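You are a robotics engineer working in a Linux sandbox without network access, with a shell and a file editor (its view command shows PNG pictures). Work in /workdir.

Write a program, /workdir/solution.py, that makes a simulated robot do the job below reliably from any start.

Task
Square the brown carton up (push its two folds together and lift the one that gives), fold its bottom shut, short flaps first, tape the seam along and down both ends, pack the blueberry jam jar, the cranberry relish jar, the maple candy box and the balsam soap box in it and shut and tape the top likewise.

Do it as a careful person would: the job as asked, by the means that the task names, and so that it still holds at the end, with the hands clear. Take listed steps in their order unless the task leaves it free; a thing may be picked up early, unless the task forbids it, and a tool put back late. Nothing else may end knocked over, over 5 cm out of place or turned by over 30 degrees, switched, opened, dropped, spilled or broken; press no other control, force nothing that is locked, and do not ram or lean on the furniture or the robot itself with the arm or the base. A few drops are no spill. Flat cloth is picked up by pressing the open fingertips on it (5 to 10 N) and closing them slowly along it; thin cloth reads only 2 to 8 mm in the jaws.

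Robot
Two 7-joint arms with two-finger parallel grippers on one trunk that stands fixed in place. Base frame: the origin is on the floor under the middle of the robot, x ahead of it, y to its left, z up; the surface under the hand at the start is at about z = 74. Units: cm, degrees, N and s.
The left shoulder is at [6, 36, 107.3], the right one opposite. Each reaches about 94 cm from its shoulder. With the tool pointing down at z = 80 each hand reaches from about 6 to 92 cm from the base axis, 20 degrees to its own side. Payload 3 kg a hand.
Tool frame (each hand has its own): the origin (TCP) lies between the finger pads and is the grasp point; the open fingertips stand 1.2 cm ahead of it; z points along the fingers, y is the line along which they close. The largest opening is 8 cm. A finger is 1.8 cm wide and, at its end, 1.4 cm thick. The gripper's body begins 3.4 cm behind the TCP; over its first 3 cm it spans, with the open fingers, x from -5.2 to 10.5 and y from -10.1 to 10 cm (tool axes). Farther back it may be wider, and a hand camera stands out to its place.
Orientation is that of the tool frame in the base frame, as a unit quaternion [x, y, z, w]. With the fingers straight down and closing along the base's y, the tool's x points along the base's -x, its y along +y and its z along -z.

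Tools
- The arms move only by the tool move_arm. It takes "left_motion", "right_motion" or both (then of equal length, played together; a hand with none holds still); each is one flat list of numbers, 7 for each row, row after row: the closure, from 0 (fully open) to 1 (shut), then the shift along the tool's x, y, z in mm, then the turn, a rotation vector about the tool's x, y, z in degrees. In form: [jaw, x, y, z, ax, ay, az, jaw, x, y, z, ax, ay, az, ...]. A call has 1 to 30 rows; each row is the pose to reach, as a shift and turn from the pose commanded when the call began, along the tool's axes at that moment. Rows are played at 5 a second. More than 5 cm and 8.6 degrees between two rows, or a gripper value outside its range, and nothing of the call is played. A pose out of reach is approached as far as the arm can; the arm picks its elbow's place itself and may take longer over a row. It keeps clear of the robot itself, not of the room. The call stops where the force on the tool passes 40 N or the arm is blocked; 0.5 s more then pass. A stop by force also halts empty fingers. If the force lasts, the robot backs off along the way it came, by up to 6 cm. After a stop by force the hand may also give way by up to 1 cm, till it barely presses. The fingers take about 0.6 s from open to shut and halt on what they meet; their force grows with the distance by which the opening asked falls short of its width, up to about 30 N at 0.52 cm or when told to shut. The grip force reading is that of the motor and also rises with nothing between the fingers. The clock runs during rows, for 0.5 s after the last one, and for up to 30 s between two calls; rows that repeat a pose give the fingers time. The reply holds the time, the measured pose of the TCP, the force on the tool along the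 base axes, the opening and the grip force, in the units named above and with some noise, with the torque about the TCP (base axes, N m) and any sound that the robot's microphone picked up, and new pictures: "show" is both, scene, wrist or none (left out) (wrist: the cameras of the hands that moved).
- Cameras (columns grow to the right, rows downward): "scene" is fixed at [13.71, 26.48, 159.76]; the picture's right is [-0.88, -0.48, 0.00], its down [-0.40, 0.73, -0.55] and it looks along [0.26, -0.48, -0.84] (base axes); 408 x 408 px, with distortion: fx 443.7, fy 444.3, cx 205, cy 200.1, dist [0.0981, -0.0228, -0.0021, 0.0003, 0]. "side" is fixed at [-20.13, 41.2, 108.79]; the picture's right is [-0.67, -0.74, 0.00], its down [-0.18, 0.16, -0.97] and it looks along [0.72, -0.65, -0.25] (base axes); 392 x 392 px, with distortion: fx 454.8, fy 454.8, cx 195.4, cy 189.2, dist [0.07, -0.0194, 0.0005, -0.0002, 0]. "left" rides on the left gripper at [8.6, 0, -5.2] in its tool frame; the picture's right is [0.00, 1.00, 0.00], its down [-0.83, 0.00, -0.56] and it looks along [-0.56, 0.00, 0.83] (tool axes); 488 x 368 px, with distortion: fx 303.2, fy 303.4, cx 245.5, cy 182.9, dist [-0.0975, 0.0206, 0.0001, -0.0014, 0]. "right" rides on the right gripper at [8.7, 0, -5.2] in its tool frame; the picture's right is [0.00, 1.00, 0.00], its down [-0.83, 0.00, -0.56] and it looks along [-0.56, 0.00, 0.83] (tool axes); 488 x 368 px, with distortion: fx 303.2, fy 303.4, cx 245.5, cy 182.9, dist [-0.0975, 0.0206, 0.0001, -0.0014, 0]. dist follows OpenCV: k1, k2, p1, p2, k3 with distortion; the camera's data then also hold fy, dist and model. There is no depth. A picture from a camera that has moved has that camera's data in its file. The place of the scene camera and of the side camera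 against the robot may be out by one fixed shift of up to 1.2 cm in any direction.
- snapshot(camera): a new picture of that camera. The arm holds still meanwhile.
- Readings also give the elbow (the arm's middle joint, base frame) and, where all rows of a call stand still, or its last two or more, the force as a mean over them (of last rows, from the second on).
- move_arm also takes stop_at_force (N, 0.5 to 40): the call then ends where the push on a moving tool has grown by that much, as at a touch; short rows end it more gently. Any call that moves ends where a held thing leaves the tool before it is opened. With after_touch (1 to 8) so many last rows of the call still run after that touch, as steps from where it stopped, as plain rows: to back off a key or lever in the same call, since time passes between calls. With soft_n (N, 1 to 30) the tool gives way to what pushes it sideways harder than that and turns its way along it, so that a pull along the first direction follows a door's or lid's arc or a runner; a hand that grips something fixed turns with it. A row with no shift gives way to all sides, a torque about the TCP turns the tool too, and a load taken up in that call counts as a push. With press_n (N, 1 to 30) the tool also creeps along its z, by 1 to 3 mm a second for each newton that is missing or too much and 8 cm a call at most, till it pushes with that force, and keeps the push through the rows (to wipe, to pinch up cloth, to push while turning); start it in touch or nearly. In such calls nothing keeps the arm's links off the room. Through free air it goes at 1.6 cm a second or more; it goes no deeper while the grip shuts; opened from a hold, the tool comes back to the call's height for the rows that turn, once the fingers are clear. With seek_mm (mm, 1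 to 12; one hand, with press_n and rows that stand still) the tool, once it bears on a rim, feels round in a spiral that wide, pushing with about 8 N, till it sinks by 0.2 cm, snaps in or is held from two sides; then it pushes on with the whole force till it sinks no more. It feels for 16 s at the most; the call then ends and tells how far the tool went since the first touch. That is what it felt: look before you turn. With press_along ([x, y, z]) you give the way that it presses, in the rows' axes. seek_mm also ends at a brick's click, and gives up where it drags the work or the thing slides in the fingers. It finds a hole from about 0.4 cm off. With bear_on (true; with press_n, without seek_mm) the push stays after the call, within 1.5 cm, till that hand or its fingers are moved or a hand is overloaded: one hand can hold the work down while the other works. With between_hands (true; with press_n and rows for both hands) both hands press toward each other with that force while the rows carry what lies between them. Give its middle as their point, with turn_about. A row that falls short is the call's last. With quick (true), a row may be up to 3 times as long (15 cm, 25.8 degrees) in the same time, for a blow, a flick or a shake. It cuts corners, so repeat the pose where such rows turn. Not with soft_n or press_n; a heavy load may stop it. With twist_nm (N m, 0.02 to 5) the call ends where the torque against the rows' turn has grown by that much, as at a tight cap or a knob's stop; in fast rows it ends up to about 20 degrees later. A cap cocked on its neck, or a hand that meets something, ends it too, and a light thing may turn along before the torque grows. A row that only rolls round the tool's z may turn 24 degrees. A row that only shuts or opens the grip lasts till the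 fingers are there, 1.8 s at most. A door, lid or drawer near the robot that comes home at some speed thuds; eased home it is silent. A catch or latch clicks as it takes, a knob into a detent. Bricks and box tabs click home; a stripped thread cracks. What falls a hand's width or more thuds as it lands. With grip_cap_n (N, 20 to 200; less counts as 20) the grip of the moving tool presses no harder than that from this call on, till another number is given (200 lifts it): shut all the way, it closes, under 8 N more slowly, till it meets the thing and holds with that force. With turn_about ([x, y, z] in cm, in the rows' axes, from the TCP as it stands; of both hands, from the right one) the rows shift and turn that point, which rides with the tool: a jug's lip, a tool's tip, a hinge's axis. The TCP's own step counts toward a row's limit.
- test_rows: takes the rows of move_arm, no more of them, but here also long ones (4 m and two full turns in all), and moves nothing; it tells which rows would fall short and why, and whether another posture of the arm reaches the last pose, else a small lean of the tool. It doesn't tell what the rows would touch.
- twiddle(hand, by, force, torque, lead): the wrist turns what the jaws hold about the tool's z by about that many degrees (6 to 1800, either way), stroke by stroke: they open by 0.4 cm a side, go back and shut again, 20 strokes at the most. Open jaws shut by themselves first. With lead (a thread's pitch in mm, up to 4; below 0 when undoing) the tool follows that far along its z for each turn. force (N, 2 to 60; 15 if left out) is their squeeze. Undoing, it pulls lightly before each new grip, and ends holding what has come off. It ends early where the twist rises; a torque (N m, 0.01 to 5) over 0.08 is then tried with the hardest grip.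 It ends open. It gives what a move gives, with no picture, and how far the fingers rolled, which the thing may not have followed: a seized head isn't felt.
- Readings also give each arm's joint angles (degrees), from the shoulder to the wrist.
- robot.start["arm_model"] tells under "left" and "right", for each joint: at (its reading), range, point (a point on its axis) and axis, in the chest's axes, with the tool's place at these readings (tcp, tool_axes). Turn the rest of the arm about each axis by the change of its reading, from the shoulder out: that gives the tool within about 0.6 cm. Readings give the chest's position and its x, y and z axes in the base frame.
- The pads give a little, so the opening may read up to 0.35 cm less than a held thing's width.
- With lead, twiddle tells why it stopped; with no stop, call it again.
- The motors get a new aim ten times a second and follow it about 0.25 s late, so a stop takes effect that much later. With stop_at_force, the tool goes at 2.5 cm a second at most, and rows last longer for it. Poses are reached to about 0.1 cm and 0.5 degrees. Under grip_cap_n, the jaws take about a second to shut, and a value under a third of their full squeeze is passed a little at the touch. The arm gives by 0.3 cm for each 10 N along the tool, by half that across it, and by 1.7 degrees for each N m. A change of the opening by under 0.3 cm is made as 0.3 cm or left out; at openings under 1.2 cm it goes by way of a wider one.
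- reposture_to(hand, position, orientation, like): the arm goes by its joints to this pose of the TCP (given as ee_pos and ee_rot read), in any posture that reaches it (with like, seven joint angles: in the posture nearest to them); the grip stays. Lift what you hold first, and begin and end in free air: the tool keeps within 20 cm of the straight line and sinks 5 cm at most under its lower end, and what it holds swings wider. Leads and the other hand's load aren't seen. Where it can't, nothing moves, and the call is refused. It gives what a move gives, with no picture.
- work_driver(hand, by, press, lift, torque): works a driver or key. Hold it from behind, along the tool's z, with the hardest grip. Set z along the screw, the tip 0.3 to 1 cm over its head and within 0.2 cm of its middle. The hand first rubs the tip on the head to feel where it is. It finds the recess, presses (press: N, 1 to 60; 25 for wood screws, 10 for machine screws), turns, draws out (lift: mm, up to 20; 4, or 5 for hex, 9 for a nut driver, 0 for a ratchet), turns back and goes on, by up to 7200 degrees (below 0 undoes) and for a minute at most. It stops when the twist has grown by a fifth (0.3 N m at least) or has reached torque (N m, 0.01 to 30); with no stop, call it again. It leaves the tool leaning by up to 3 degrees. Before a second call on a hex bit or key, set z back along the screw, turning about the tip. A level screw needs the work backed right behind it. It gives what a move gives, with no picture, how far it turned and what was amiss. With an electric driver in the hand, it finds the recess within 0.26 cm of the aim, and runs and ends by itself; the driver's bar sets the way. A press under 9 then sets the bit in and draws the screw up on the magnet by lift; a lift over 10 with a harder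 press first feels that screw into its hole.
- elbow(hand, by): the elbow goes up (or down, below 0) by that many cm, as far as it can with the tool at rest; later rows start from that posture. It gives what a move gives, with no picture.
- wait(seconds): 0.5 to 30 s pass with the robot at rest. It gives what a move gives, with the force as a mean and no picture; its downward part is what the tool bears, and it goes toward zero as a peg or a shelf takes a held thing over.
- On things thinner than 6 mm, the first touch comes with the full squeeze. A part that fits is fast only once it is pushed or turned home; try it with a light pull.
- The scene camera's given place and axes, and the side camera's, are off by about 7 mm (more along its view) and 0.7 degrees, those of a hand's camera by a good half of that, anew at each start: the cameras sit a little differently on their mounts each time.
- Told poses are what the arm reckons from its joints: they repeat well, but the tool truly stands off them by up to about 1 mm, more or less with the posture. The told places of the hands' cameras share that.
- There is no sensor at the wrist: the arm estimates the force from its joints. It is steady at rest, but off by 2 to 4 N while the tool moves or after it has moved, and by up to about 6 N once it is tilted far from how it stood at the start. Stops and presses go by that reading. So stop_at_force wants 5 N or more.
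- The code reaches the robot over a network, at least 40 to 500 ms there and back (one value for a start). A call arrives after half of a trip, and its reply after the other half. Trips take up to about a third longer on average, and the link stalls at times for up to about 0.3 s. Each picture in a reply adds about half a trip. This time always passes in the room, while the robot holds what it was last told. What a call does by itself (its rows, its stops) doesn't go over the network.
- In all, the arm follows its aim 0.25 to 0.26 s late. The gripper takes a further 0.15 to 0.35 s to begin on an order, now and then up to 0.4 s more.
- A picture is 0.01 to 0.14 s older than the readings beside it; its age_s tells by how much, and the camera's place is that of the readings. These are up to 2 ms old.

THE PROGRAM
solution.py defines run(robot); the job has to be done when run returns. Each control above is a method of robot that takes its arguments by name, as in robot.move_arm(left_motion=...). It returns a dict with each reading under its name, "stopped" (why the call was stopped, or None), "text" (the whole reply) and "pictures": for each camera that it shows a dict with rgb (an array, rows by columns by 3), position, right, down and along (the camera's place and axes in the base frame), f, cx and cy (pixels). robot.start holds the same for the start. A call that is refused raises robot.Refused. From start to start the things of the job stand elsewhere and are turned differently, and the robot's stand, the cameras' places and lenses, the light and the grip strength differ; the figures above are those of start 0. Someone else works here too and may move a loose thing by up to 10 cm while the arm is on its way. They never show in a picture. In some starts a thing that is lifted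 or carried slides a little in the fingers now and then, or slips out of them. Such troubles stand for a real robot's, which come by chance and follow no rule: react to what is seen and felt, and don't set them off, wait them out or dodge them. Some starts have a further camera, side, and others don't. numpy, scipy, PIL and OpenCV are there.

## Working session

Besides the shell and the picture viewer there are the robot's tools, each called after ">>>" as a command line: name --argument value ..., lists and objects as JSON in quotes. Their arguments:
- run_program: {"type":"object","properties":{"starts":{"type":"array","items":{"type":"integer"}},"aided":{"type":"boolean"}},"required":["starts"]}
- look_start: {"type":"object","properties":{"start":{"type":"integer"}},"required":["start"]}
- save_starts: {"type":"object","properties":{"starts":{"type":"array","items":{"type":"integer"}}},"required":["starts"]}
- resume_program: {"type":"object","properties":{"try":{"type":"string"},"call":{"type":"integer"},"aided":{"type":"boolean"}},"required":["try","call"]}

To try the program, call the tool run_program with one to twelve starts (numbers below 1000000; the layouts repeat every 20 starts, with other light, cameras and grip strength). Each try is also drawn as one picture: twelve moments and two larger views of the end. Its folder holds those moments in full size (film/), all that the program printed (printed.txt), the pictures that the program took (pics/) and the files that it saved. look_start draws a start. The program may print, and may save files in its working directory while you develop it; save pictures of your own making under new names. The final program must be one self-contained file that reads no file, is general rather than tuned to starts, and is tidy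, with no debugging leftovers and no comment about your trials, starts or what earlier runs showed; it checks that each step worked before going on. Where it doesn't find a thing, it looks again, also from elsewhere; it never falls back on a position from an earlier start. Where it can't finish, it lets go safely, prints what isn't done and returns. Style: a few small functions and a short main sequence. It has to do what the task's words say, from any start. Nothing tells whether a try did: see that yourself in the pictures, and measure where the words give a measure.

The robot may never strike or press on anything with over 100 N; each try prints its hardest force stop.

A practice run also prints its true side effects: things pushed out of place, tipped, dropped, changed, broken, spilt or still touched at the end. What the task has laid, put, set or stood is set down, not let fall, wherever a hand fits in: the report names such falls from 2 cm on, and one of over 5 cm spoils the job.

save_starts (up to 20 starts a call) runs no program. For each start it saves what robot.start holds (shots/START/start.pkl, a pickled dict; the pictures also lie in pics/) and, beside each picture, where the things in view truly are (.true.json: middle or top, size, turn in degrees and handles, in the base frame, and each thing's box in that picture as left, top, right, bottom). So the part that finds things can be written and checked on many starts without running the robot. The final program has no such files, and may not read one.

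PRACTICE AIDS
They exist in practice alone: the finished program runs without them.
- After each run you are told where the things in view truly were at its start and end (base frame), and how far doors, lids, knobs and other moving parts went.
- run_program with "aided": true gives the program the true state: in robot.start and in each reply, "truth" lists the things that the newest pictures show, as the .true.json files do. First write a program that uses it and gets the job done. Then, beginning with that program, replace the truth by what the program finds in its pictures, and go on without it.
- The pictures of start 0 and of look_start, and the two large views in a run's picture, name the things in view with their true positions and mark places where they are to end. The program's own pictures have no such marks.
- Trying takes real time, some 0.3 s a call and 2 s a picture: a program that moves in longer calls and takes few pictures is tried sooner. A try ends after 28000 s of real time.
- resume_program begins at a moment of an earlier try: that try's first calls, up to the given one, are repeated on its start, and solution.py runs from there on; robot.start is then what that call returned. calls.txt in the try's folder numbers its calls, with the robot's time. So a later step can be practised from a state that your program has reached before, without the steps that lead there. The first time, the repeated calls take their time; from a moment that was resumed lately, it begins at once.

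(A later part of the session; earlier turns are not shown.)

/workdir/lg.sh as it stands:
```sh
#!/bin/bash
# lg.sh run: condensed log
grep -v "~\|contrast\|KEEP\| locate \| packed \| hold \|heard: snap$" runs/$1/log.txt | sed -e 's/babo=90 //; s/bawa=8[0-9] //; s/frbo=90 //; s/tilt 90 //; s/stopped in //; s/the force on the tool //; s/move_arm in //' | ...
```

>>> run_program --starts '[146,114,115,116,117,118,119,120]' --aided true

```text
start 146: the program ran to its end; ended at 457 s after 182 calls; force stops 0; side effects: none; picture: runs/063_start146/film.png
truly, at the start (base frame, cm): brown carton middle [61.3, -20.5, 74.2], turned -106.0 degrees; blueberry jam jar middle [73.5, 4.1, 76.8], turned 84.0 degrees; brown carton inside top [56.5, -19.1, 81.8], turned -106.0 degrees; cranberry relish jar middle [73.7, 13.9, 76.8], turned -109.0 degrees; maple candy box middle [60.0, 3.6, 75.5], turned 170.0 degrees; balsam soap box middle [55.7, 18.0, 75.5], turned 60.0 degrees; brown carton back wall middle [57.2, -34.9, 75.1], turned to 178.0 degrees (shut 90.0, open 0.0); brown carton back top flap middle [66.3, -37.5, 75.1], turned to 0.0 degrees (shut 90.0, open 0.0); brown carton back bottom flap middle [48.2, -32.4, 75.1], turned to 0.0 degrees (shut 90.0, open 0.0); brown carton right bottom flap middle [47.6, -35.8, 74.4], turned to -0.0 degrees (shut 90.0, open 0.0); brown carton left wall middle [62.3, -17.1, 74.8], turned to 2.0 degrees (shut 90.0, open 0.0); brown carton front top flap middle [70.3, -23.0, 74.2], turned to 0.0 degrees (shut 90.0, open 0.0); brown carton front bottom flap middle [52.3, -17.9, 74.2], turned to 0.0 degrees (shut 90.0, open 0.0); brown carton left top flap middle [70.9, -19.5, 74.8], turned to 0.0 degrees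 (shut 90.0, open 0.0); brown carton left bottom flap middle [53.6, -14.7, 74.8], turned to 0.0 degrees (shut 90.0, open 0.0); red tape gun middle [65.4, -55.4, 76.9], turned 10.0 degrees
truly, at the end (base frame, cm): brown carton middle [41.4, -26.8, 87.1], turned -118.0 degrees; blueberry jam jar middle [73.5, 4.1, 76.8], turned 84.0 degrees; brown carton inside top [48.1, -30.4, 92.1], turned -118.0 degrees; cranberry relish jar middle [73.7, 13.9, 76.8], turned -109.0 degrees; maple candy box middle [67.9, 25.0, 75.5], turned 170.0 degrees; balsam soap box middle [55.7, 18.0, 75.5], turned 60.0 degrees; brown carton right bottom flap middle [44.6, -37.0, 91.6], turned to 100.7 degrees (shut 90.0, open 0.0); brown carton back bottom flap middle [54.9, -34.1, 96.5], turned to 0.0 degrees (shut 90.0, open 0.0); brown carton right wall middle [42.9, -40.3, 87.1], turned to 89.8 degrees (shut 90.0, open 0.0); brown carton front bottom flap middle [41.4, -26.8, 96.5], turned to 0.1 degrees (shut 90.0, open 0.0); brown carton back wall middle [54.9, -34.1, 87.1], turned to 90.2 degrees (shut 90.0, open 0.0); brown carton right top flap middle [42.8, -40.3, 78.2], turned to -0.0 degrees (shut 90.0, open 0.0); brown carton left bottom flap middle [51.7, -23.9, 91.6], turned to 100.6 degrees (shut 90.0, open 0.0); red tape gun middle [63.2, -57.1, 76.9], turned 10.0 degrees; brown carton back top flap middle [54.8, -34.1, 77.8], turned to 1.1 degrees (shut 90.0, open 0.0); brown carton left wall middle [53.4, -20.6, 87.1], turned to 89.8 degrees (shut 90.0, open 0.0)
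truly, parts that move: brown carton back wall turns from 90 (shut) to 0 (open) degrees: 178 at the start, 45 to 178 on the way, 90.2 at the end; brown carton back top flap turns from 90 (shut) to 0 (open) degrees: 0 at the start, 0 to 1.5 on the way, 1.1 at the end; brown carton back bottom flap turns from 90 (shut) to 0 (open) degrees: 0 at the start, -0.2 to 0.1 on the way, 0 at the end; brown carton right bottom flap turns from 90 (shut) to 0 (open) degrees: -0 at the start, -0.2 to 165 on the way, 100.7 at the end; brown carton left wall turns from 90 (shut) to 0 (open) degrees: 2 at the start, 2 to 135 on the way, 89.8 at the end; brown carton front top flap turns from 90 (shut) to 0 (open) degrees: 0 at the start, 0 to 1.3 on the way, 1 at the end; brown carton front bottom flap turns from 90 (shut) to 0 (open) degrees: 0 at the start, 0 to 0.1 on the way, 0.1 at the end; brown carton left top flap turns from 90 (shut) to 0 (open) degrees: 0 at the start, 0 to 0 on the way, 0 at the end
STOP 4 the flaps do not fold shut

start 114: the program ran to its end; ended at 62 s after 55 calls; force stops 0; side effects: none; picture: runs/063_start114/film.png
truly, at the start (base frame, cm): brown carton middle [47.6, -17.6, 74.2], turned -94.0 degrees; blueberry jam jar middle [63.4, 6.1, 76.8], turned 159.0 degrees; brown carton inside top [42.7, -17.3, 81.8], turned -94.0 degrees; cranberry relish jar middle [64.2, 14.7, 76.8], turned -90.0 degrees; maple candy box middle [42.0, 3.3, 75.5], turned -137.0 degrees; balsam soap box middle [44.9, 17.2, 75.5], turned -153.0 degrees; brown carton back top flap middle [55.8, -33.3, 75.1], turned to 0.0 degrees (shut 90.0, open 0.0); brown carton back wall middle [46.5, -32.6, 75.1], turned to 178.0 degrees (shut 90.0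, open 0.0); brown carton right top flap middle [55.2, -36.8, 74.4], turned to -0.0 degrees (shut 90.0, open 0.0); brown carton right wall middle [46.2, -36.1, 74.4], turned to 2.0 degrees (shut 90.0, open 0.0); brown carton front top flap middle [57.0, -18.3, 74.2], turned to 0.0 degrees (shut 90.0, open 0.0); brown carton left top flap middle [56.8, -14.8, 74.8], turned to 0.0 degrees (shut 90.0, open 0.0); brown carton back bottom flap middle [37.1, -31.9, 75.1], turned to 0.0 degrees (shut 90.0, open 0.0); brown carton left wall middle [47.9, -14.1, 74.8], turned to 2.0 degrees (shut 90.0, open 0.0); brown carton right bottom flap middle [37.2, -35.4, 74.4], turned to -0.0 degrees (shut 90.0, open 0.0); brown carton front bottom flap middle [38.3, -16.9, 74.2], turned to 0.0 degrees (shut 90.0, open 0.0)
truly, at the end (base frame, cm): brown carton middle [47.6, -17.6, 74.2], turned -94.0 degrees; blueberry jam jar middle [63.4, 6.1, 76.8], turned 159.0 degrees; brown carton inside top [42.7, -17.3, 81.8], turned -94.0 degrees; cranberry relish jar middle [64.2, 14.7, 76.8], turned -90.0 degrees; maple candy box middle [42.0, 3.3, 75.5], turned -137.0 degrees; balsam soap box middle [44.9, 17.2, 75.5], turned -153.0 degrees; red tape gun middle [53.2, -55.3, 76.9], turned 25.0 degrees; brown carton right wall middle [46.2, -36.1, 74.4], turned to 2.0 degrees (shut 90.0, open 0.0); brown carton right top flap middle [55.2, -36.8, 74.4], turned to -0.0 degrees (shut 90.0, open 0.0); brown carton right bottom flap middle [37.2, -35.4, 74.4], turned to -0.0 degrees (shut 90.0, open 0.0); brown carton back wall middle [46.5, -32.6, 75.1], turned to 178.0 degrees (shut 90.0, open 0.0); brown carton back top flap middle [55.8, -33.3, 75.1], turned to 0.0 degrees (shut 90.0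, open 0.0); brown carton back bottom flap middle [37.1, -31.9, 75.1], turned to 0.0 degrees (shut 90.0, open 0.0)
truly, parts that move: brown carton back top flap turns from 90 (shut) to 0 (open) degrees: 0 at the start, 0 to 0 on the way, 0 at the end; brown carton back wall turns from 90 (shut) to 0 (open) degrees: 178 at the start, 178 to 178 on the way, 178 at the end; brown carton right top flap turns from 90 (shut) to 0 (open) degrees: -0 at the start, -0 to -0 on the way, -0 at the end; brown carton right wall turns from 90 (shut) to 0 (open) degrees: 2 at the start, 2 to 2 on the way, 2 at the end; brown carton front top flap turns from 90 (shut) to 0 (open) degrees: 0 at the start, 0 to 0 on the way, 0 at the end; brown carton left top flap turns from 90 (shut) to 0 (open) degrees: 0 at the start, 0 to 0 on the way, 0 at the end; brown carton back bottom flap turns from 90 (shut) to 0 (open) degrees: 0 at the start, 0 to 0 on the way, 0 at the end; brown carton left wall turns from 90 (shut) to 0 (open) degrees: 2 at the start, 2 to 2 on the way, 2 at the end
STOP 1 the maple candy box is not to be made out

start 115: the program ran to its end; ended at 833 s after 346 calls; force stops 1, the hardest at 60 N; side effects: none; picture: runs/063_start115/film.png
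truly, at the start (base frame, cm): brown carton middle [48.3, -14.9, 74.2], turned -69.0 degrees; blueberry jam jar middle [56.4, 11.4, 76.8], turned -106.0 degrees; brown carton inside top [43.6, -16.7, 81.8], turned -69.0 degrees; cranberry relish jar middle [52.5, 21.4, 76.8], turned 79.0 degrees; maple candy box middle [42.3, 9.9, 75.5], turned -136.0 degrees; balsam soap box middle [40.4, 23.8, 75.5], turned 1.0 degrees; brown carton back wall middle [53.6, -28.9, 75.1], turned to 178.0 degrees (shut 90.0, open 0.0); brown carton back bottom flap middle [44.9, -32.3, 75.1], turned to 0.0 degrees (shut 90.0, open 0.0); brown carton right bottom flap middle [46.5, -35.4, 74.4], turned to -0.0 degrees (shut 90.0, open 0.0); brown carton front bottom flap middle [39.5, -18.3, 74.2], turned to 0.0 degrees (shut 90.0, open 0.0); brown carton back top flap middle [62.4, -25.5, 75.1], turned to 0.0 degrees (shut 90.0, open 0.0); brown carton left wall middle [47.0, -11.6, 74.8], turned to 2.0 degrees (shut 90.0, open 0.0); brown carton left bottom flap middle [38.6, -14.8, 74.8], turned to 0.0 degrees (shut 90.0, open 0.0); brown carton right top flap middle [63.3, -29.0, 74.4], turned to -0.0 degrees (shut 90.0, open 0.0); brown carton front top flap middle [57.0, -11.5, 74.2], turned to 0.0 degrees (shut 90.0, open 0.0); brown carton left top flap middle [55.4, -8.4, 74.8], turned to 0.0 degrees (shut 90.0, open 0.0)
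truly, at the end (base frame, cm): brown carton middle [35.6, -26.3, 87.1], turned -86.0 degrees; blueberry jam jar middle [56.4, 11.4, 76.8], turned -106.0 degrees; brown carton inside top [43.2, -25.8, 92.1], turned -86.0 degrees; cranberry relish jar middle [52.5, 21.4, 76.8], turned 79.0 degrees; maple candy box middle [40.9, 13.1, 75.5], turned -136.0 degrees; balsam soap box middle [40.4, 23.8, 75.5], turned 1.0 degrees; brown carton right bottom flap middle [43.6, -32.9, 92.1], turned to 92.7 degrees (shut 90.0, open 0.0); brown carton right wall middle [44.0, -36.7, 87.1], turned to 92.0 degrees (shut 90.0, open 0.0); brown carton front bottom flap middle [38.6, -26.1, 95.0], turned to 53.3 degrees (shut 90.0, open 0.0); brown carton back bottom flap middle [47.8, -24.9, 95.0], turned to 53.3 degrees (shut 90.0, open 0.0); red tape gun middle [53.6, -51.5, 76.9], turned 16.0 degrees; brown carton right top flap middle [43.9, -36.7, 78.2], turned to 0.0 degrees (shut 90.0, open 0.0); brown carton back wall middle [50.8, -24.7, 87.1], turned to 88.0 degrees (shut 90.0, open 0.0); brown carton left bottom flap middle [42.8, -18.1, 92.1], turned to 93.8 degrees (shut 90.0, open 0.0); brown carton left wall middle [42.5, -14.3, 87.1], turned to 92.0 degrees (shut 90.0, open 0.0)
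truly, parts that move: brown carton back wall turns from 90 (shut) to 0 (open) degrees: 178 at the start, 45 to 178 on the way, 88 at the end; brown carton back bottom flap turns from 90 (shut) to 0 (open) degrees: 0 at the start, 0 to 90.4 on the way, 53.3 at the end; brown carton right bottom flap turns from 90 (shut) to 0 (open) degrees: -0 at the start, -0.3 to 152.8 on the way, 92.7 at the end; brown carton front bottom flap turns from 90 (shut) to 0 (open) degrees: 0 at the start, 0 to 90.4 on the way, 53.3 at the end; brown carton back top flap turns from 90 (shut) to 0 (open) degrees: 0 at the start, -0.6 to 1.8 on the way, 0.6 at the end; brown carton left wall turns from 90 (shut) to 0 (open) degrees: 2 at the start, 2 to 135 on the way, 92 at the end; brown carton left bottom flap turns from 90 (shut) to 0 (open) degrees: 0 at the start, -0.4 to 154.4 on the way, 93.8 at the end; brown carton right top flap turns from 90 (shut) to 0 (open) degrees: -0 at the start, -0 to -0 on the way, 0 at the end
the tape gun slipped; it is taken up again
the tape gun slipped; it is taken up again
the tape gun slipped; it is taken up again
the tape gun slipped; it is taken up again
the tape gun slipped; it is taken up again
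STOP 4 the tape gun slipped

start 116: the program ran to its end; ended at 1006 s after 401 calls; force stops 0; side effects: balsam soap box was let fall 2 cm into its place; picture: runs/063_start116/film.png
truly, at the start (base frame, cm): blueberry jam jar middle [59.0, -2.4, 76.8], turned 32.0 degrees; brown carton inside top [39.5, -17.2, 81.8], turned -93.0 degrees; cranberry relish jar middle [56.4, 17.1, 76.8], turned -167.0 degrees; maple candy box middle [44.2, 0.7, 75.5], turned -15.0 degrees; balsam soap box middle [47.0, 11.8, 75.5], turned -48.0 degrees; brown carton back wall middle [43.6, -32.4, 75.1], turned to 178.0 degrees (shut 90.0, open 0.0); brown carton back top flap middle [53.0, -32.9, 75.1], turned to 0.0 degrees (shut 90.0, open 0.0); brown carton right wall middle [43.4, -36.0, 74.4], turned to 2.0 degrees (shut 90.0, open 0.0); brown carton right top flap middle [52.4, -36.4, 74.4], turned to -0.0 degrees (shut 90.0, open 0.0); brown carton back bottom flap middle [34.2, -31.9, 75.1], turned to 0.0 degrees (shut 90.0, open 0.0); brown carton left wall middle [44.6, -14.0, 74.8], turned to 2.0 degrees (shut 90.0, open 0.0); brown carton front top flap middle [53.8, -18.0, 74.2], turned to 0.0 degrees (shut 90.0, open 0.0); brown carton left top flap middle [53.6, -14.4, 74.8], turned to 0.0 degrees (shut 90.0, open 0.0); brown carton right bottom flap middle [34.5, -35.5, 74.4], turned to -0.0 degrees (shut 90.0, open 0.0); brown carton front bottom flap middle [35.0, -17.0, 74.2], turned to 0.0 degrees (shut 90.0, open 0.0); brown carton left bottom flap middle [35.6, -13.5, 74.8], turned to 0.0 degrees (shut 90.0, open 0.0)
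truly, at the end (base frame, cm): brown carton middle [48.8, -27.4, 79.7], turned -112.0 degrees; blueberry jam jar middle [38.4, -22.7, 77.1], turned 125.0 degrees; brown carton inside top [41.7, -24.5, 74.8], turned -112.0 degrees; cranberry relish jar middle [44.6, -25.8, 77.1], turned 113.0 degrees; maple candy box middle [37.6, -30.0, 76.2], turned 162.0 degrees; balsam soap box middle [44.2, -17.7, 76.2], turned -31.0 degrees; red tape gun middle [51.1, -60.6, 76.7], turned 7.0 degrees; brown carton right top flap middle [39.2, -31.2, 85.0], turned to 88.3 degrees (shut 90.0, open 0.0); brown carton front top flap middle [47.2, -26.8, 88.7], turned to 27.0 degrees (shut 90.0, open 0.0); brown carton right wall middle [37.6, -34.6, 79.7], turned to 92.2 degrees (shut 90.0, open 0.0); brown carton back top flap middle [36.4, -21.8, 88.7], turned to 27.2 degrees (shut 90.0, open 0.0); brown carton right bottom flap middle [39.2, -31.2, 74.5], turned to 89.7 degrees (shut 90.0, open 0.0)
truly, parts that move: brown carton back wall turns from 90 (shut) to 0 (open) degrees: 178 at the start, 45 to 178 on the way, 87.8 at the end; brown carton back top flap turns from 90 (shut) to 0 (open) degrees: 0 at the start, -159.7 to 90.5 on the way, 27.2 at the end; brown carton right wall turns from 90 (shut) to 0 (open) degrees: 2 at the start, 2 to 135 on the way, 92.2 at the end; brown carton right top flap turns from 90 (shut) to 0 (open) degrees: -0 at the start, -164.1 to 152.3 on the way, 88.3 at the end; brown carton back bottom flap turns from 90 (shut) to 0 (open) degrees: 0 at the start, 0 to 90.4 on the way, 90 at the end; brown carton left wall turns from 90 (shut) to 0 (open) degrees: 2 at the start, 2 to 135 on the way, 92.2 at the end; brown carton front top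 flap turns from 90 (shut) to 0 (open) degrees: 0 at the start, -160.3 to 90.4 on the way, 27 at the end; brown carton left top flap turns from 90 (shut) to 0 (open) degrees: 0 at the start, -159.7 to 159 on the way, 96.6 at the end
the maple candy box slipped; it is taken up again
the tape gun slipped; it is taken up again
STOP 8 the tape gun is not in sight

start 117: the program ran to its end; ended at 800 s after 386 calls; force stops 0; side effects: gift gun on the floor; picture: runs/063_start117/film.png
truly, at the start (base frame, cm): brown carton middle [51.0, -10.3, 74.2], turned -104.0 degrees; blueberry jam jar middle [52.6, 10.0, 76.8], turned -164.0 degrees; brown carton inside top [46.1, -9.2, 81.8], turned -104.0 degrees; cranberry relish jar middle [59.3, 26.6, 76.8], turned -134.0 degrees; maple candy box middle [40.5, 9.3, 75.5], turned -102.0 degrees; balsam soap box middle [44.3, 22.0, 75.5], turned 72.0 degrees; carton leaflet middle [80.8, -16.0, 87.3], turned -81.0 degrees; brown carton back top flap middle [56.6, -27.1, 75.1], turned to 0.0 degrees (shut 90.0, open 0.0); brown carton front top flap middle [60.1, -12.5, 74.2], turned to 0.0 degrees (shut 90.0, open 0.0); brown carton left top flap middle [60.5, -9.0, 74.8], turned to 0.0 degrees (shut 90.0, open 0.0); brown carton right top flap middle [55.4, -30.4, 74.4], turned to -0.0 degrees (shut 90.0, open 0.0); brown carton back wall middle [47.4, -24.9, 75.1], turned to 178.0 degrees (shut 90.0, open 0.0); brown carton left wall middle [51.8, -6.9, 74.8], turned to 2.0 degrees (shut 90.0, open 0.0); brown carton right wall middle [46.6, -28.3, 74.4], turned to 2.0 degrees (shut 90.0, open 0.0); brown carton back bottom flap middle [38.3, -22.7, 75.1], turned to 0.0 degrees (shut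 90.0, open 0.0); brown carton front bottom flap middle [41.8, -8.1, 74.2], turned to 0.0 degrees (shut 90.0, open 0.0)
truly, at the end (base frame, cm): brown carton middle [35.5, -25.5, 87.1], turned -90.0 degrees; blueberry jam jar middle [61.6, 9.5, 76.8], turned -166.0 degrees; brown carton inside top [43.2, -25.5, 92.1], turned -90.0 degrees; cranberry relish jar middle [59.3, 26.6, 76.8], turned -134.0 degrees; maple candy box middle [53.1, 16.0, 75.5], turned -102.0 degrees; balsam soap box middle [44.3, 22.0, 75.5], turned 72.0 degrees; brown carton right bottom flap middle [43.1, -32.6, 92.0], turned to 94.6 degrees (shut 90.0, open 0.0); brown carton right wall middle [43.3, -36.4, 87.1], turned to 91.9 degrees (shut 90.0, open 0.0); brown carton back bottom flap middle [47.8, -24.9, 95.0], turned to 53.3 degrees (shut 90.0, open 0.0); brown carton front bottom flap middle [38.6, -25.5, 95.0], turned to 53.3 degrees (shut 90.0, open 0.0); brown carton right top flap middle [43.3, -36.4, 78.2], turned to -0.0 degrees (shut 90.0, open 0.0); brown carton back wall middle [50.9, -24.9, 87.1], turned to 88.1 degrees (shut 90.0, open 0.0); brown carton left bottom flap middle [43.3, -17.8, 92.1], turned to 93.7 degrees (shut 90.0, open 0.0); brown carton left wall middle [43.1, -14.0, 87.1], turned to 91.9 degrees (shut 90.0, open 0.0)
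truly, parts that move: brown carton back top flap turns from 90 (shut) to 0 (open) degrees: 0 at the start, -0.1 to 2.9 on the way, 0.9 at the end; brown carton front top flap turns from 90 (shut) to 0 (open) degrees: 0 at the start, -0.5 to 1.3 on the way, 0.6 at the end; brown carton left top flap turns from 90 (shut) to 0 (open) degrees: 0 at the start, 0 to 0 on the way, 0 at the end; brown carton right top flap turns from 90 (shut) to 0 (open) degrees: -0 at the start, -0 to -0 on the way, -0 at the end; brown carton back wall turns from 90 (shut) to 0 (open) degrees: 178 at the start, 45 to 178 on the way, 88.1 at the end; brown carton left wall turns from 90 (shut) to 0 (open) degrees: 2 at the start, 2 to 135 on the way, 91.9 at the end; brown carton right wall turns from 90 (shut) to 0 (open) degrees: 2 at the start, 2 to 135 on the way, 91.9 at the end; brown carton back bottom flap turns from 90 (shut) to 0 (open) degrees: 0 at the start, 0 to 90.4 on the way, 53.3 at the end
the tape gun slipped; it is taken up again
the tape gun slipped; it is taken up again
the tape gun slipped; it is taken up again
the tape gun slipped; it is taken up again
the tape gun slipped; it is taken up again
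STOP 4 the tape gun cannot be taken up again

start 118: the program ran to its end; ended at 892 s after 356 calls; force stops 0; side effects: maple candy box was let fall 2 cm into its place; picture: runs/063_start118/film.png
truly, at the start (base frame, cm): brown carton middle [43.0, -14.0, 74.2], turned -90.0 degrees; blueberry jam jar middle [47.3, 7.7, 76.8], turned 122.0 degrees; brown carton inside top [38.0, -14.0, 81.8], turned -90.0 degrees; cranberry relish jar middle [54.3, 16.1, 76.8], turned 85.0 degrees; maple candy box middle [31.4, 5.7, 75.5], turned -172.0 degrees; balsam soap box middle [31.8, 14.7, 75.5], turned 115.0 degrees; brown carton back top flap middle [52.4, -29.0, 75.1], turned to 0.0 degrees (shut 90.0, open 0.0); brown carton back wall middle [43.0, -29.0, 75.1], turned to 178.0 degrees (shut 90.0, open 0.0); brown carton right top flap middle [52.0, -32.5, 74.4], turned to -0.0 degrees (shut 90.0, open 0.0); brown carton right wall middle [43.0, -32.5, 74.4], turned to 2.0 degrees (shut 90.0, open 0.0); brown carton front top flap middle [52.4, -14.0, 74.2], turned to 0.0 degrees (shut 90.0, open 0.0); brown carton back bottom flap middle [33.6, -29.0, 75.1], turned to 0.0 degrees (shut 90.0, open 0.0); brown carton left top flap middle [52.0, -10.5, 74.8], turned to 0.0 degrees (shut 90.0, open 0.0); brown carton left wall middle [43.0, -10.5, 74.8], turned to 2.0 degrees (shut 90.0, open 0.0); brown carton right bottom flap middle [34.0, -32.5, 74.4], turned to -0.0 degrees (shut 90.0, open 0.0); brown carton front bottom flap middle [33.6, -14.0, 74.2], turned to 0.0 degrees (shut 90.0, open 0.0)
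truly, at the end (base frame, cm): brown carton middle [49.9, -27.0, 79.7], turned -112.0 degrees; blueberry jam jar middle [39.8, -22.4, 77.1], turned -130.0 degrees; brown carton inside top [42.8, -24.1, 74.8], turned -112.0 degrees; cranberry relish jar middle [45.8, -25.4, 77.1], turned 7.0 degrees; maple candy box middle [38.8, -29.8, 76.2], turned -17.0 degrees; balsam soap box middle [45.0, -17.2, 76.2], turned 152.0 degrees; red tape gun middle [44.9, -54.6, 76.9], turned 11.0 degrees; brown carton right top flap middle [40.3, -30.7, 84.7], turned to 93.3 degrees (shut 90.0, open 0.0); brown carton right wall middle [38.7, -34.2, 79.7], turned to 92.3 degrees (shut 90.0, open 0.0); brown carton front top flap middle [46.4, -25.6, 85.3], turned to 90.3 degrees (shut 90.0, open 0.0); brown carton back top flap middle [39.4, -22.1, 85.3], turned to 90.4 degrees (shut 90.0, open 0.0); brown carton right bottom flap middle [40.3, -30.7, 74.5], turned to 89.7 degrees (shut 90.0, open 0.0)
truly, parts that move: brown carton back top flap turns from 90 (shut) to 0 (open) degrees: 0 at the start, -163 to 90.4 on the way, 90.4 at the end; brown carton back wall turns from 90 (shut) to 0 (open) degrees: 178 at the start, 45 to 178 on the way, 87.7 at the end; brown carton right top flap turns from 90 (shut) to 0 (open) degrees: -0 at the start, -162 to 156.6 on the way, 93.3 at the end; brown carton right wall turns from 90 (shut) to 0 (open) degrees: 2 at the start, 2 to 135 on the way, 92.3 at the end; brown carton front top flap turns from 90 (shut) to 0 (open) degrees: 0 at the start, -160.7 to 90.4 on the way, 90.3 at the end; brown carton back bottom flap turns from 90 (shut) to 0 (open) degrees: 0 at the start, 0 to 90.5 on the way, 90 at the end; brown carton left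 top flap turns from 90 (shut) to 0 (open) degrees: 0 at the start, -159 to 155.1 on the way, 92.7 at the end; brown carton left wall turns from 90 (shut) to 0 (open) degrees: 2 at the start, 2 to 135 on the way, 92.3 at the end
DONE

start 119: the program ran to its end; ended at 863 s after 380 calls; force stops 0; side effects: maple candy box was let fall 2 cm into its place; picture: runs/063_start119/film.png
truly, at the start (base frame, cm): brown carton middle [54.5, -25.5, 74.2], turned -100.0 degrees; blueberry jam jar middle [60.2, -6.7, 76.8], turned 143.0 degrees; brown carton inside top [49.6, -24.6, 81.8], turned -100.0 degrees; cranberry relish jar middle [58.0, 5.1, 76.8], turned 168.0 degrees; maple candy box middle [42.6, -2.1, 75.5], turned 170.0 degrees; balsam soap box middle [43.2, 7.8, 75.5], turned -155.0 degrees; brown carton back top flap middle [61.1, -41.9, 75.1], turned to 0.0 degrees (shut 90.0, open 0.0); brown carton back wall middle [51.9, -40.2, 75.1], turned to 178.0 degrees (shut 90.0, open 0.0); brown carton right wall middle [51.3, -43.7, 74.4], turned to 2.0 degrees (shut 90.0, open 0.0); brown carton front top flap middle [63.7, -27.1, 74.2], turned to 0.0 degrees (shut 90.0, open 0.0); brown carton back bottom flap middle [42.6, -38.6, 75.1], turned to 0.0 degrees (shut 90.0, open 0.0); brown carton left top flap middle [64.0, -23.6, 74.8], turned to 0.0 degrees (shut 90.0, open 0.0); brown carton left wall middle [55.1, -22.0, 74.8], turned to 2.0 degrees (shut 90.0, open 0.0); brown carton right bottom flap middle [42.4, -42.1, 74.4], turned to -0.0 degrees (shut 90.0, open 0.0); carton leaflet middle [82.2, -23.1, 87.3], turned -102.0 degrees; brown carton front bottom flap middle [45.3, -23.8, 74.2], turned to 0.0 degrees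 (shut 90.0, open 0.0)
truly, at the end (base frame, cm): brown carton middle [50.0, -27.0, 79.7], turned -111.0 degrees; blueberry jam jar middle [39.5, -22.4, 77.1], turned -110.0 degrees; brown carton inside top [42.8, -24.2, 74.8], turned -111.0 degrees; cranberry relish jar middle [46.2, -25.2, 77.1], turned 97.0 degrees; maple candy box middle [39.4, -30.0, 76.2], turned 165.0 degrees; balsam soap box middle [45.2, -17.2, 76.2], turned -28.0 degrees; red tape gun middle [53.4, -60.9, 76.9], turned 2.0 degrees; brown carton right top flap middle [40.4, -30.9, 84.8], turned to 91.5 degrees (shut 90.0, open 0.0); brown carton right wall middle [38.9, -34.4, 79.7], turned to 92.2 degrees (shut 90.0, open 0.0); brown carton front top flap middle [46.4, -25.6, 85.3], turned to 90.3 degrees (shut 90.0, open 0.0); brown carton back top flap middle [39.4, -22.3, 85.3], turned to 90.5 degrees (shut 90.0, open 0.0)
truly, parts that move: brown carton back top flap turns from 90 (shut) to 0 (open) degrees: 0 at the start, -158.6 to 90.5 on the way, 90.5 at the end; brown carton back wall turns from 90 (shut) to 0 (open) degrees: 178 at the start, 45 to 178 on the way, 87.8 at the end; brown carton right wall turns from 90 (shut) to 0 (open) degrees: 2 at the start, 2 to 135 on the way, 92.2 at the end; brown carton front top flap turns from 90 (shut) to 0 (open) degrees: 0 at the start, -157.4 to 90.4 on the way, 90.3 at the end; brown carton back bottom flap turns from 90 (shut) to 0 (open) degrees: 0 at the start, 0 to 90.6 on the way, 90 at the end; brown carton left top flap turns from 90 (shut) to 0 (open) degrees: 0 at the start, -158.4 to 157.8 on the way, 95.8 at the end; brown carton left wall turns from 90 (shut) to 0 (open) degrees: 2 at the start, 2 to 135 on the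 way, 92.2 at the end; brown carton right bottom flap turns from 90 (shut) to 0 (open) degrees: -0 at the start, -0 to 154.6 on the way, 89.8 at the end
the blueberry jam jar slipped; it is taken up again
DONE

start 120: the program ran to its end; ended at 964 s after 391 calls; force stops 0; side effects: maple candy box was let fall 3 cm into its place; picture: runs/063_start120/film.png
truly, at the start (base frame, cm): brown carton middle [43.0, -19.0, 74.2], turned -90.0 degrees; blueberry jam jar middle [52.2, -3.2, 76.8], turned -174.0 degrees; brown carton inside top [38.0, -19.0, 81.8], turned -90.0 degrees; cranberry relish jar middle [48.5, 9.6, 76.8], turned 71.0 degrees; maple candy box middle [40.1, 0.4, 75.5], turned -177.0 degrees; balsam soap box middle [35.4, 9.4, 75.5], turned -167.0 degrees; brown carton back wall middle [43.0, -34.0, 75.1], turned to 178.0 degrees (shut 90.0, open 0.0); brown carton back top flap middle [52.4, -34.0, 75.1], turned to 0.0 degrees (shut 90.0, open 0.0); brown carton right wall middle [43.0, -37.5, 74.4], turned to 2.0 degrees (shut 90.0, open 0.0); brown carton right top flap middle [52.0, -37.5, 74.4], turned to -0.0 degrees (shut 90.0, open 0.0); brown carton back bottom flap middle [33.6, -34.0, 75.1], turned to 0.0 degrees (shut 90.0, open 0.0); brown carton right bottom flap middle [34.0, -37.5, 74.4], turned to -0.0 degrees (shut 90.0, open 0.0); brown carton front top flap middle [52.4, -19.0, 74.2], turned to 0.0 degrees (shut 90.0, open 0.0); brown carton left wall middle [43.0, -15.5, 74.8], turned to 2.0 degrees (shut 90.0, open 0.0); brown carton left top flap middle [52.0, -15.5, 74.8], turned to 0.0 degrees (shut 90.0, open 0.0); brown carton front bottom flap middle [33.6, -19.0, 74.2], turned to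 0.0 degrees (shut 90.0, open 0.0)
truly, at the end (base frame, cm): brown carton middle [49.3, -26.9, 79.7], turned -111.0 degrees; blueberry jam jar middle [38.8, -22.9, 77.2], turned -76.0 degrees; brown carton inside top [42.1, -24.2, 74.8], turned -111.0 degrees; cranberry relish jar middle [45.5, -25.3, 77.2], turned -4.0 degrees; maple candy box middle [39.1, -30.3, 76.2], turned 165.0 degrees; balsam soap box middle [35.4, 9.5, 75.5], turned -167.0 degrees; brown carton right top flap middle [36.7, -37.9, 85.2], turned to -86.2 degrees (shut 90.0, open 0.0); red tape gun middle [46.3, -59.4, 76.9], turned 10.0 degrees; brown carton front top flap middle [52.8, -28.3, 85.8], turned to -81.9 degrees (shut 90.0, open 0.0); brown carton right wall middle [38.2, -34.4, 79.7], turned to 92.3 degrees (shut 90.0, open 0.0); brown carton left top flap middle [47.6, -10.0, 85.2], turned to -85.8 degrees (shut 90.0, open 0.0); brown carton right bottom flap middle [39.7, -30.9, 74.6], turned to 90.0 degrees (shut 90.0, open 0.0)
truly, parts that move: brown carton back wall turns from 90 (shut) to 0 (open) degrees: 178 at the start, 45 to 178 on the way, 87.7 at the end; brown carton back top flap turns from 90 (shut) to 0 (open) degrees: 0 at the start, -163.2 to 1.9 on the way, -86.5 at the end; brown carton right wall turns from 90 (shut) to 0 (open) degrees: 2 at the start, 2 to 135 on the way, 92.3 at the end; brown carton right top flap turns from 90 (shut) to 0 (open) degrees: -0 at the start, -162.2 to -0 on the way, -86.2 at the end; brown carton back bottom flap turns from 90 (shut) to 0 (open) degrees: 0 at the start, 0 to 90.4 on the way, 90.3 at the end; brown carton right bottom flap turns from 90 (shut) to 0 (open) degrees: -0 at the start, -0.1 to 156.8 on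 the way, 90 at the end; brown carton front top flap turns from 90 (shut) to 0 (open) degrees: 0 at the start, -154.4 to 0.7 on the way, -81.9 at the end; brown carton left wall turns from 90 (shut) to 0 (open) degrees: 2 at the start, 2 to 135 on the way, 92.3 at the end
STOP 7 the maple candy box does not show in the carton
```

```bash
cd /workdir; echo 146; ./lg.sh 063_start146 150 | tail -n +5 | head -16; echo 114; ./lg.sh 063_start114 260; for s in 115 116 117 118 119; do echo $s $(grep "seat" runs/063_start$s/log.txt | awk '{printf "%.2f ", $2}'); done; grep -h looks runs/063_start1{16,18,19,20}/log.txt | tr -d '\n'
```

```text
146
#51 sheet [ 61.57 -20.64] -105.3 0.8 ([61.3, -20.5, 74.2], -106.0, 0)
#61 sheet [ 56.48 -16.55] -96.1 0.74 ([56.2, -16.5, 74.2], -97.0, 0)
#103 dwell lebo=157 ribo=155 [-0.7 -2.2  2.6] [0.6 1.8 0.1]
#112 short False bawa=91 lebo=95 ribo=94 ([47.9, -30.5, 92.1], -119.0)
#120 raised bawa=90 lebo=95 ribo=94 ([48.0, -30.5, 92.1], -119.0)
#124 dwell lebo=165 ribo=162 [-1.7 -2.  -0.1] [-0.3  2.1  1. ]
#133 short False bawa=90 lebo=101 ribo=98 ([48.0, -30.5, 92.1], -118.0)
#141 raised bawa=90 lebo=101 ribo=98 ([48.0, -30.5, 92.1], -118.0)
#145 dwell lebo=163 ribo=163 [-0.9 -2.5  0. ] [-0.4  1.9 -0.6]
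#154 short False bawa=90 lebo=101 ribo=100 ([48.0, -30.5, 92.1], -119.0)
#162 raised bawa=90 lebo=101 ribo=99 ([48.1, -30.5, 92.1], -118.0)
#166 dwell lebo=164 ribo=164 [-0.7 -2.9 -0.7] [-0.3  1.2 -0.7]
#175 short False bawa=90 lebo=101 ribo=101 ([48.1, -30.4, 92.1], -118.0)
STOP the flaps do not fold shut ['run:1379', 'seal_bottom:1120', 'seal:1109']
#178 END t=450 | l [ 46.  22. 110.] F[ 0.  1. -0.] o8.0 [21, -23, -2, 138, -1, 65, 20] | r [ 38.  -57.6 107.6] F[-2. -0. -1.] o8.0 [-8, -7, -29, 123, 
114
edge 31.5 work [  42.3  -25.  -111.     0. ] {'left': array([ 0.71, -0.2 ,  0.  ]), 'right': array([0.32, 0.31, 0.  ])}
STOP the maple candy box is not to be made out ['run:1379', 'square_up:812', 'bring_sheet:749', 'clear_room:712', 'again:678', 'put_aside:603', 'g:1342', 'take:527', 'inspect:440']
#51 END t=55 | l [ 46.6  15.7 108.9] F[ 1.  0. -1.] o8.0 [28, -3, 8, 119, -23, 89, -40] | r [ 46. -56. 110.] F[ 1. -1. -2.] o8.0 [1, -21, -25, 134, -10, 65, -19]
115 0.37 0.54 0.47 0.48 0.46 0.40 0.00
116 0.75 0.75 0.55
117 0.55 0.53 0.52 0.55 0.55
118 0.81 0.75 0.61 0.57
119 0.71 0.66 0.71 0.71
    looks [0.37 0.  ]    looks [0.72 0.61]    looks [0.2 0. ]    looks [0.15 1.  ]    looks [0.39 0.  ]    looks [0.44 1.  ]    looks [0.37 0.  ]    looks [0.15 1.  ]    looks [0.24 0.  ]    looks [0.58 0.85]    looks [0.14 0.  ]    looks [0.07 1.  ]    looks [0.28 0.  ]    looks [0.37 0.77]    looks [0.07 0.  ]
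```

```bash
cd /workdir; echo 115; grep -v "KEEP\|locate\|hold\|lim " runs/063_start115/log.txt | sed -n '/dwell/,$p' | cut -c1-175 | head -22; echo 116;  grep -v "KEEP\|locate\|hold\|lim " runs/063_start116/log.txt | tail -9 | cut -c1-175
```

```text
115
#103 dwell lebo=154 ribo=153 [-2.1 -2.1  0.1] [0.3 5.  1.8]
#112 short True bawa=92 lebo=94 ribo=93 tilt 90 ([42.7, -25.1, 92.1], -109.0)
#120 long True [-1.  -0.7 18.7]
#130 took tape gun [ 52.02 -52.91  13.98] ([51.8, -53.0, 79.0], 14.0, 0) o 2.2
    ~131 t=330.9 tape gun rel [-4.19  1.76  0.82] z 87 tilt 0 o 2.2 g 26.1 F [ 0.8  0.3 -4.9] T [ 0.02  0.29 -0.04]
    seat 0.37175742
#156 long True [-0.8  0.  16.1]
#166 took tape gun [ 52.04 -52.75  14.57] ([51.8, -52.8, 78.9], 15.0, 0) o 2.2
    seat 0.53797555
#192 long True [-1.3 -2.3 18.8]
#202 took tape gun [ 52.03 -52.57  14.92] ([51.7, -52.7, 78.8], 15.0, 0) o 2.2
    seat 0.4691769
#228 long True [-1.9 -1.8 16.5]
#238 took tape gun [ 52.08 -52.35  15.44] ([51.8, -52.5, 78.9], 16.0, 0) o 2.2
    seat 0.48332492
  !260 move_arm in ['turn_gun', 'lay_from_hanging'] stopped in row 3 (right hand): the force on the tool passed its limit at 60 N (the readings are from after the stop)
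#289 long True [-1.1 -0.5 16.9]
#299 took tape gun [ 53.55 -51.49  15.86] ([53.4, -51.6, 78.8], 16.0, 0) o 2.2
    seat 0.46314955
#325 long True [-4.1  0.5 19.2]
#335 took tape gun [ 53.68 -51.35  16.2 ] ([53.5, -51.4, 78.9], 16.0, 0) o 2.2
    ~336 t=811.0 tape gun rel [-4.28  1.77  1.3 ] z 87 tilt 3 o 2.2 g 26.0 F [-1.2  0.7 -5.1] T [-0.08  0.11  0.02]
116
#318 dwell lebo=90 leto=159 ribo=90 rito=152 [-0.9 -2.8  1.8] [1.1 3.6 3. ]
#327 short True babo=90 bato=-85 bawa=88 frbo=90 frto=-85 lebo=90 leto=97 ribo=90 rito=88 tilt 90 ([41.7, -24.4, 74.8], -112.0)
#336 long True [-0.4 -0.7 18.5]
#350 took tape gun [ 50.06 -59.23   9.41] ([50.2, -59.3, 78.9], 9.0, 2) o 2.21
    ~351 t=880.0 tape gun rel [-4.52  1.79  0.97] z 87 tilt 2 o 2.21 g 22.5 F [ 1.1  0.6 -3.1] T [ 0.12  0.58 -0.03]
    seat 0.5484121
#384 long True [ 0.1  0.  18.5]
STOP the tape gun is not in sight ['run:1379', 'seal_top:1240', 'seal:1111', 'again:678', 'lay_tape:1057', 'g:1342', 'take:527', 'inspect:435', 'search:424']
#397 END t=995 | l [ 38.8 -29.4  86.9] F[ 0.  1. 18.] o8.0 [36, 44, 30, 99, -122, 24, 115] | r [ 60.4 -66.2 108.8] F[-1.  1.  3.] o8.0 [-58, 30, 27, 78, 14, 96, 53]
```

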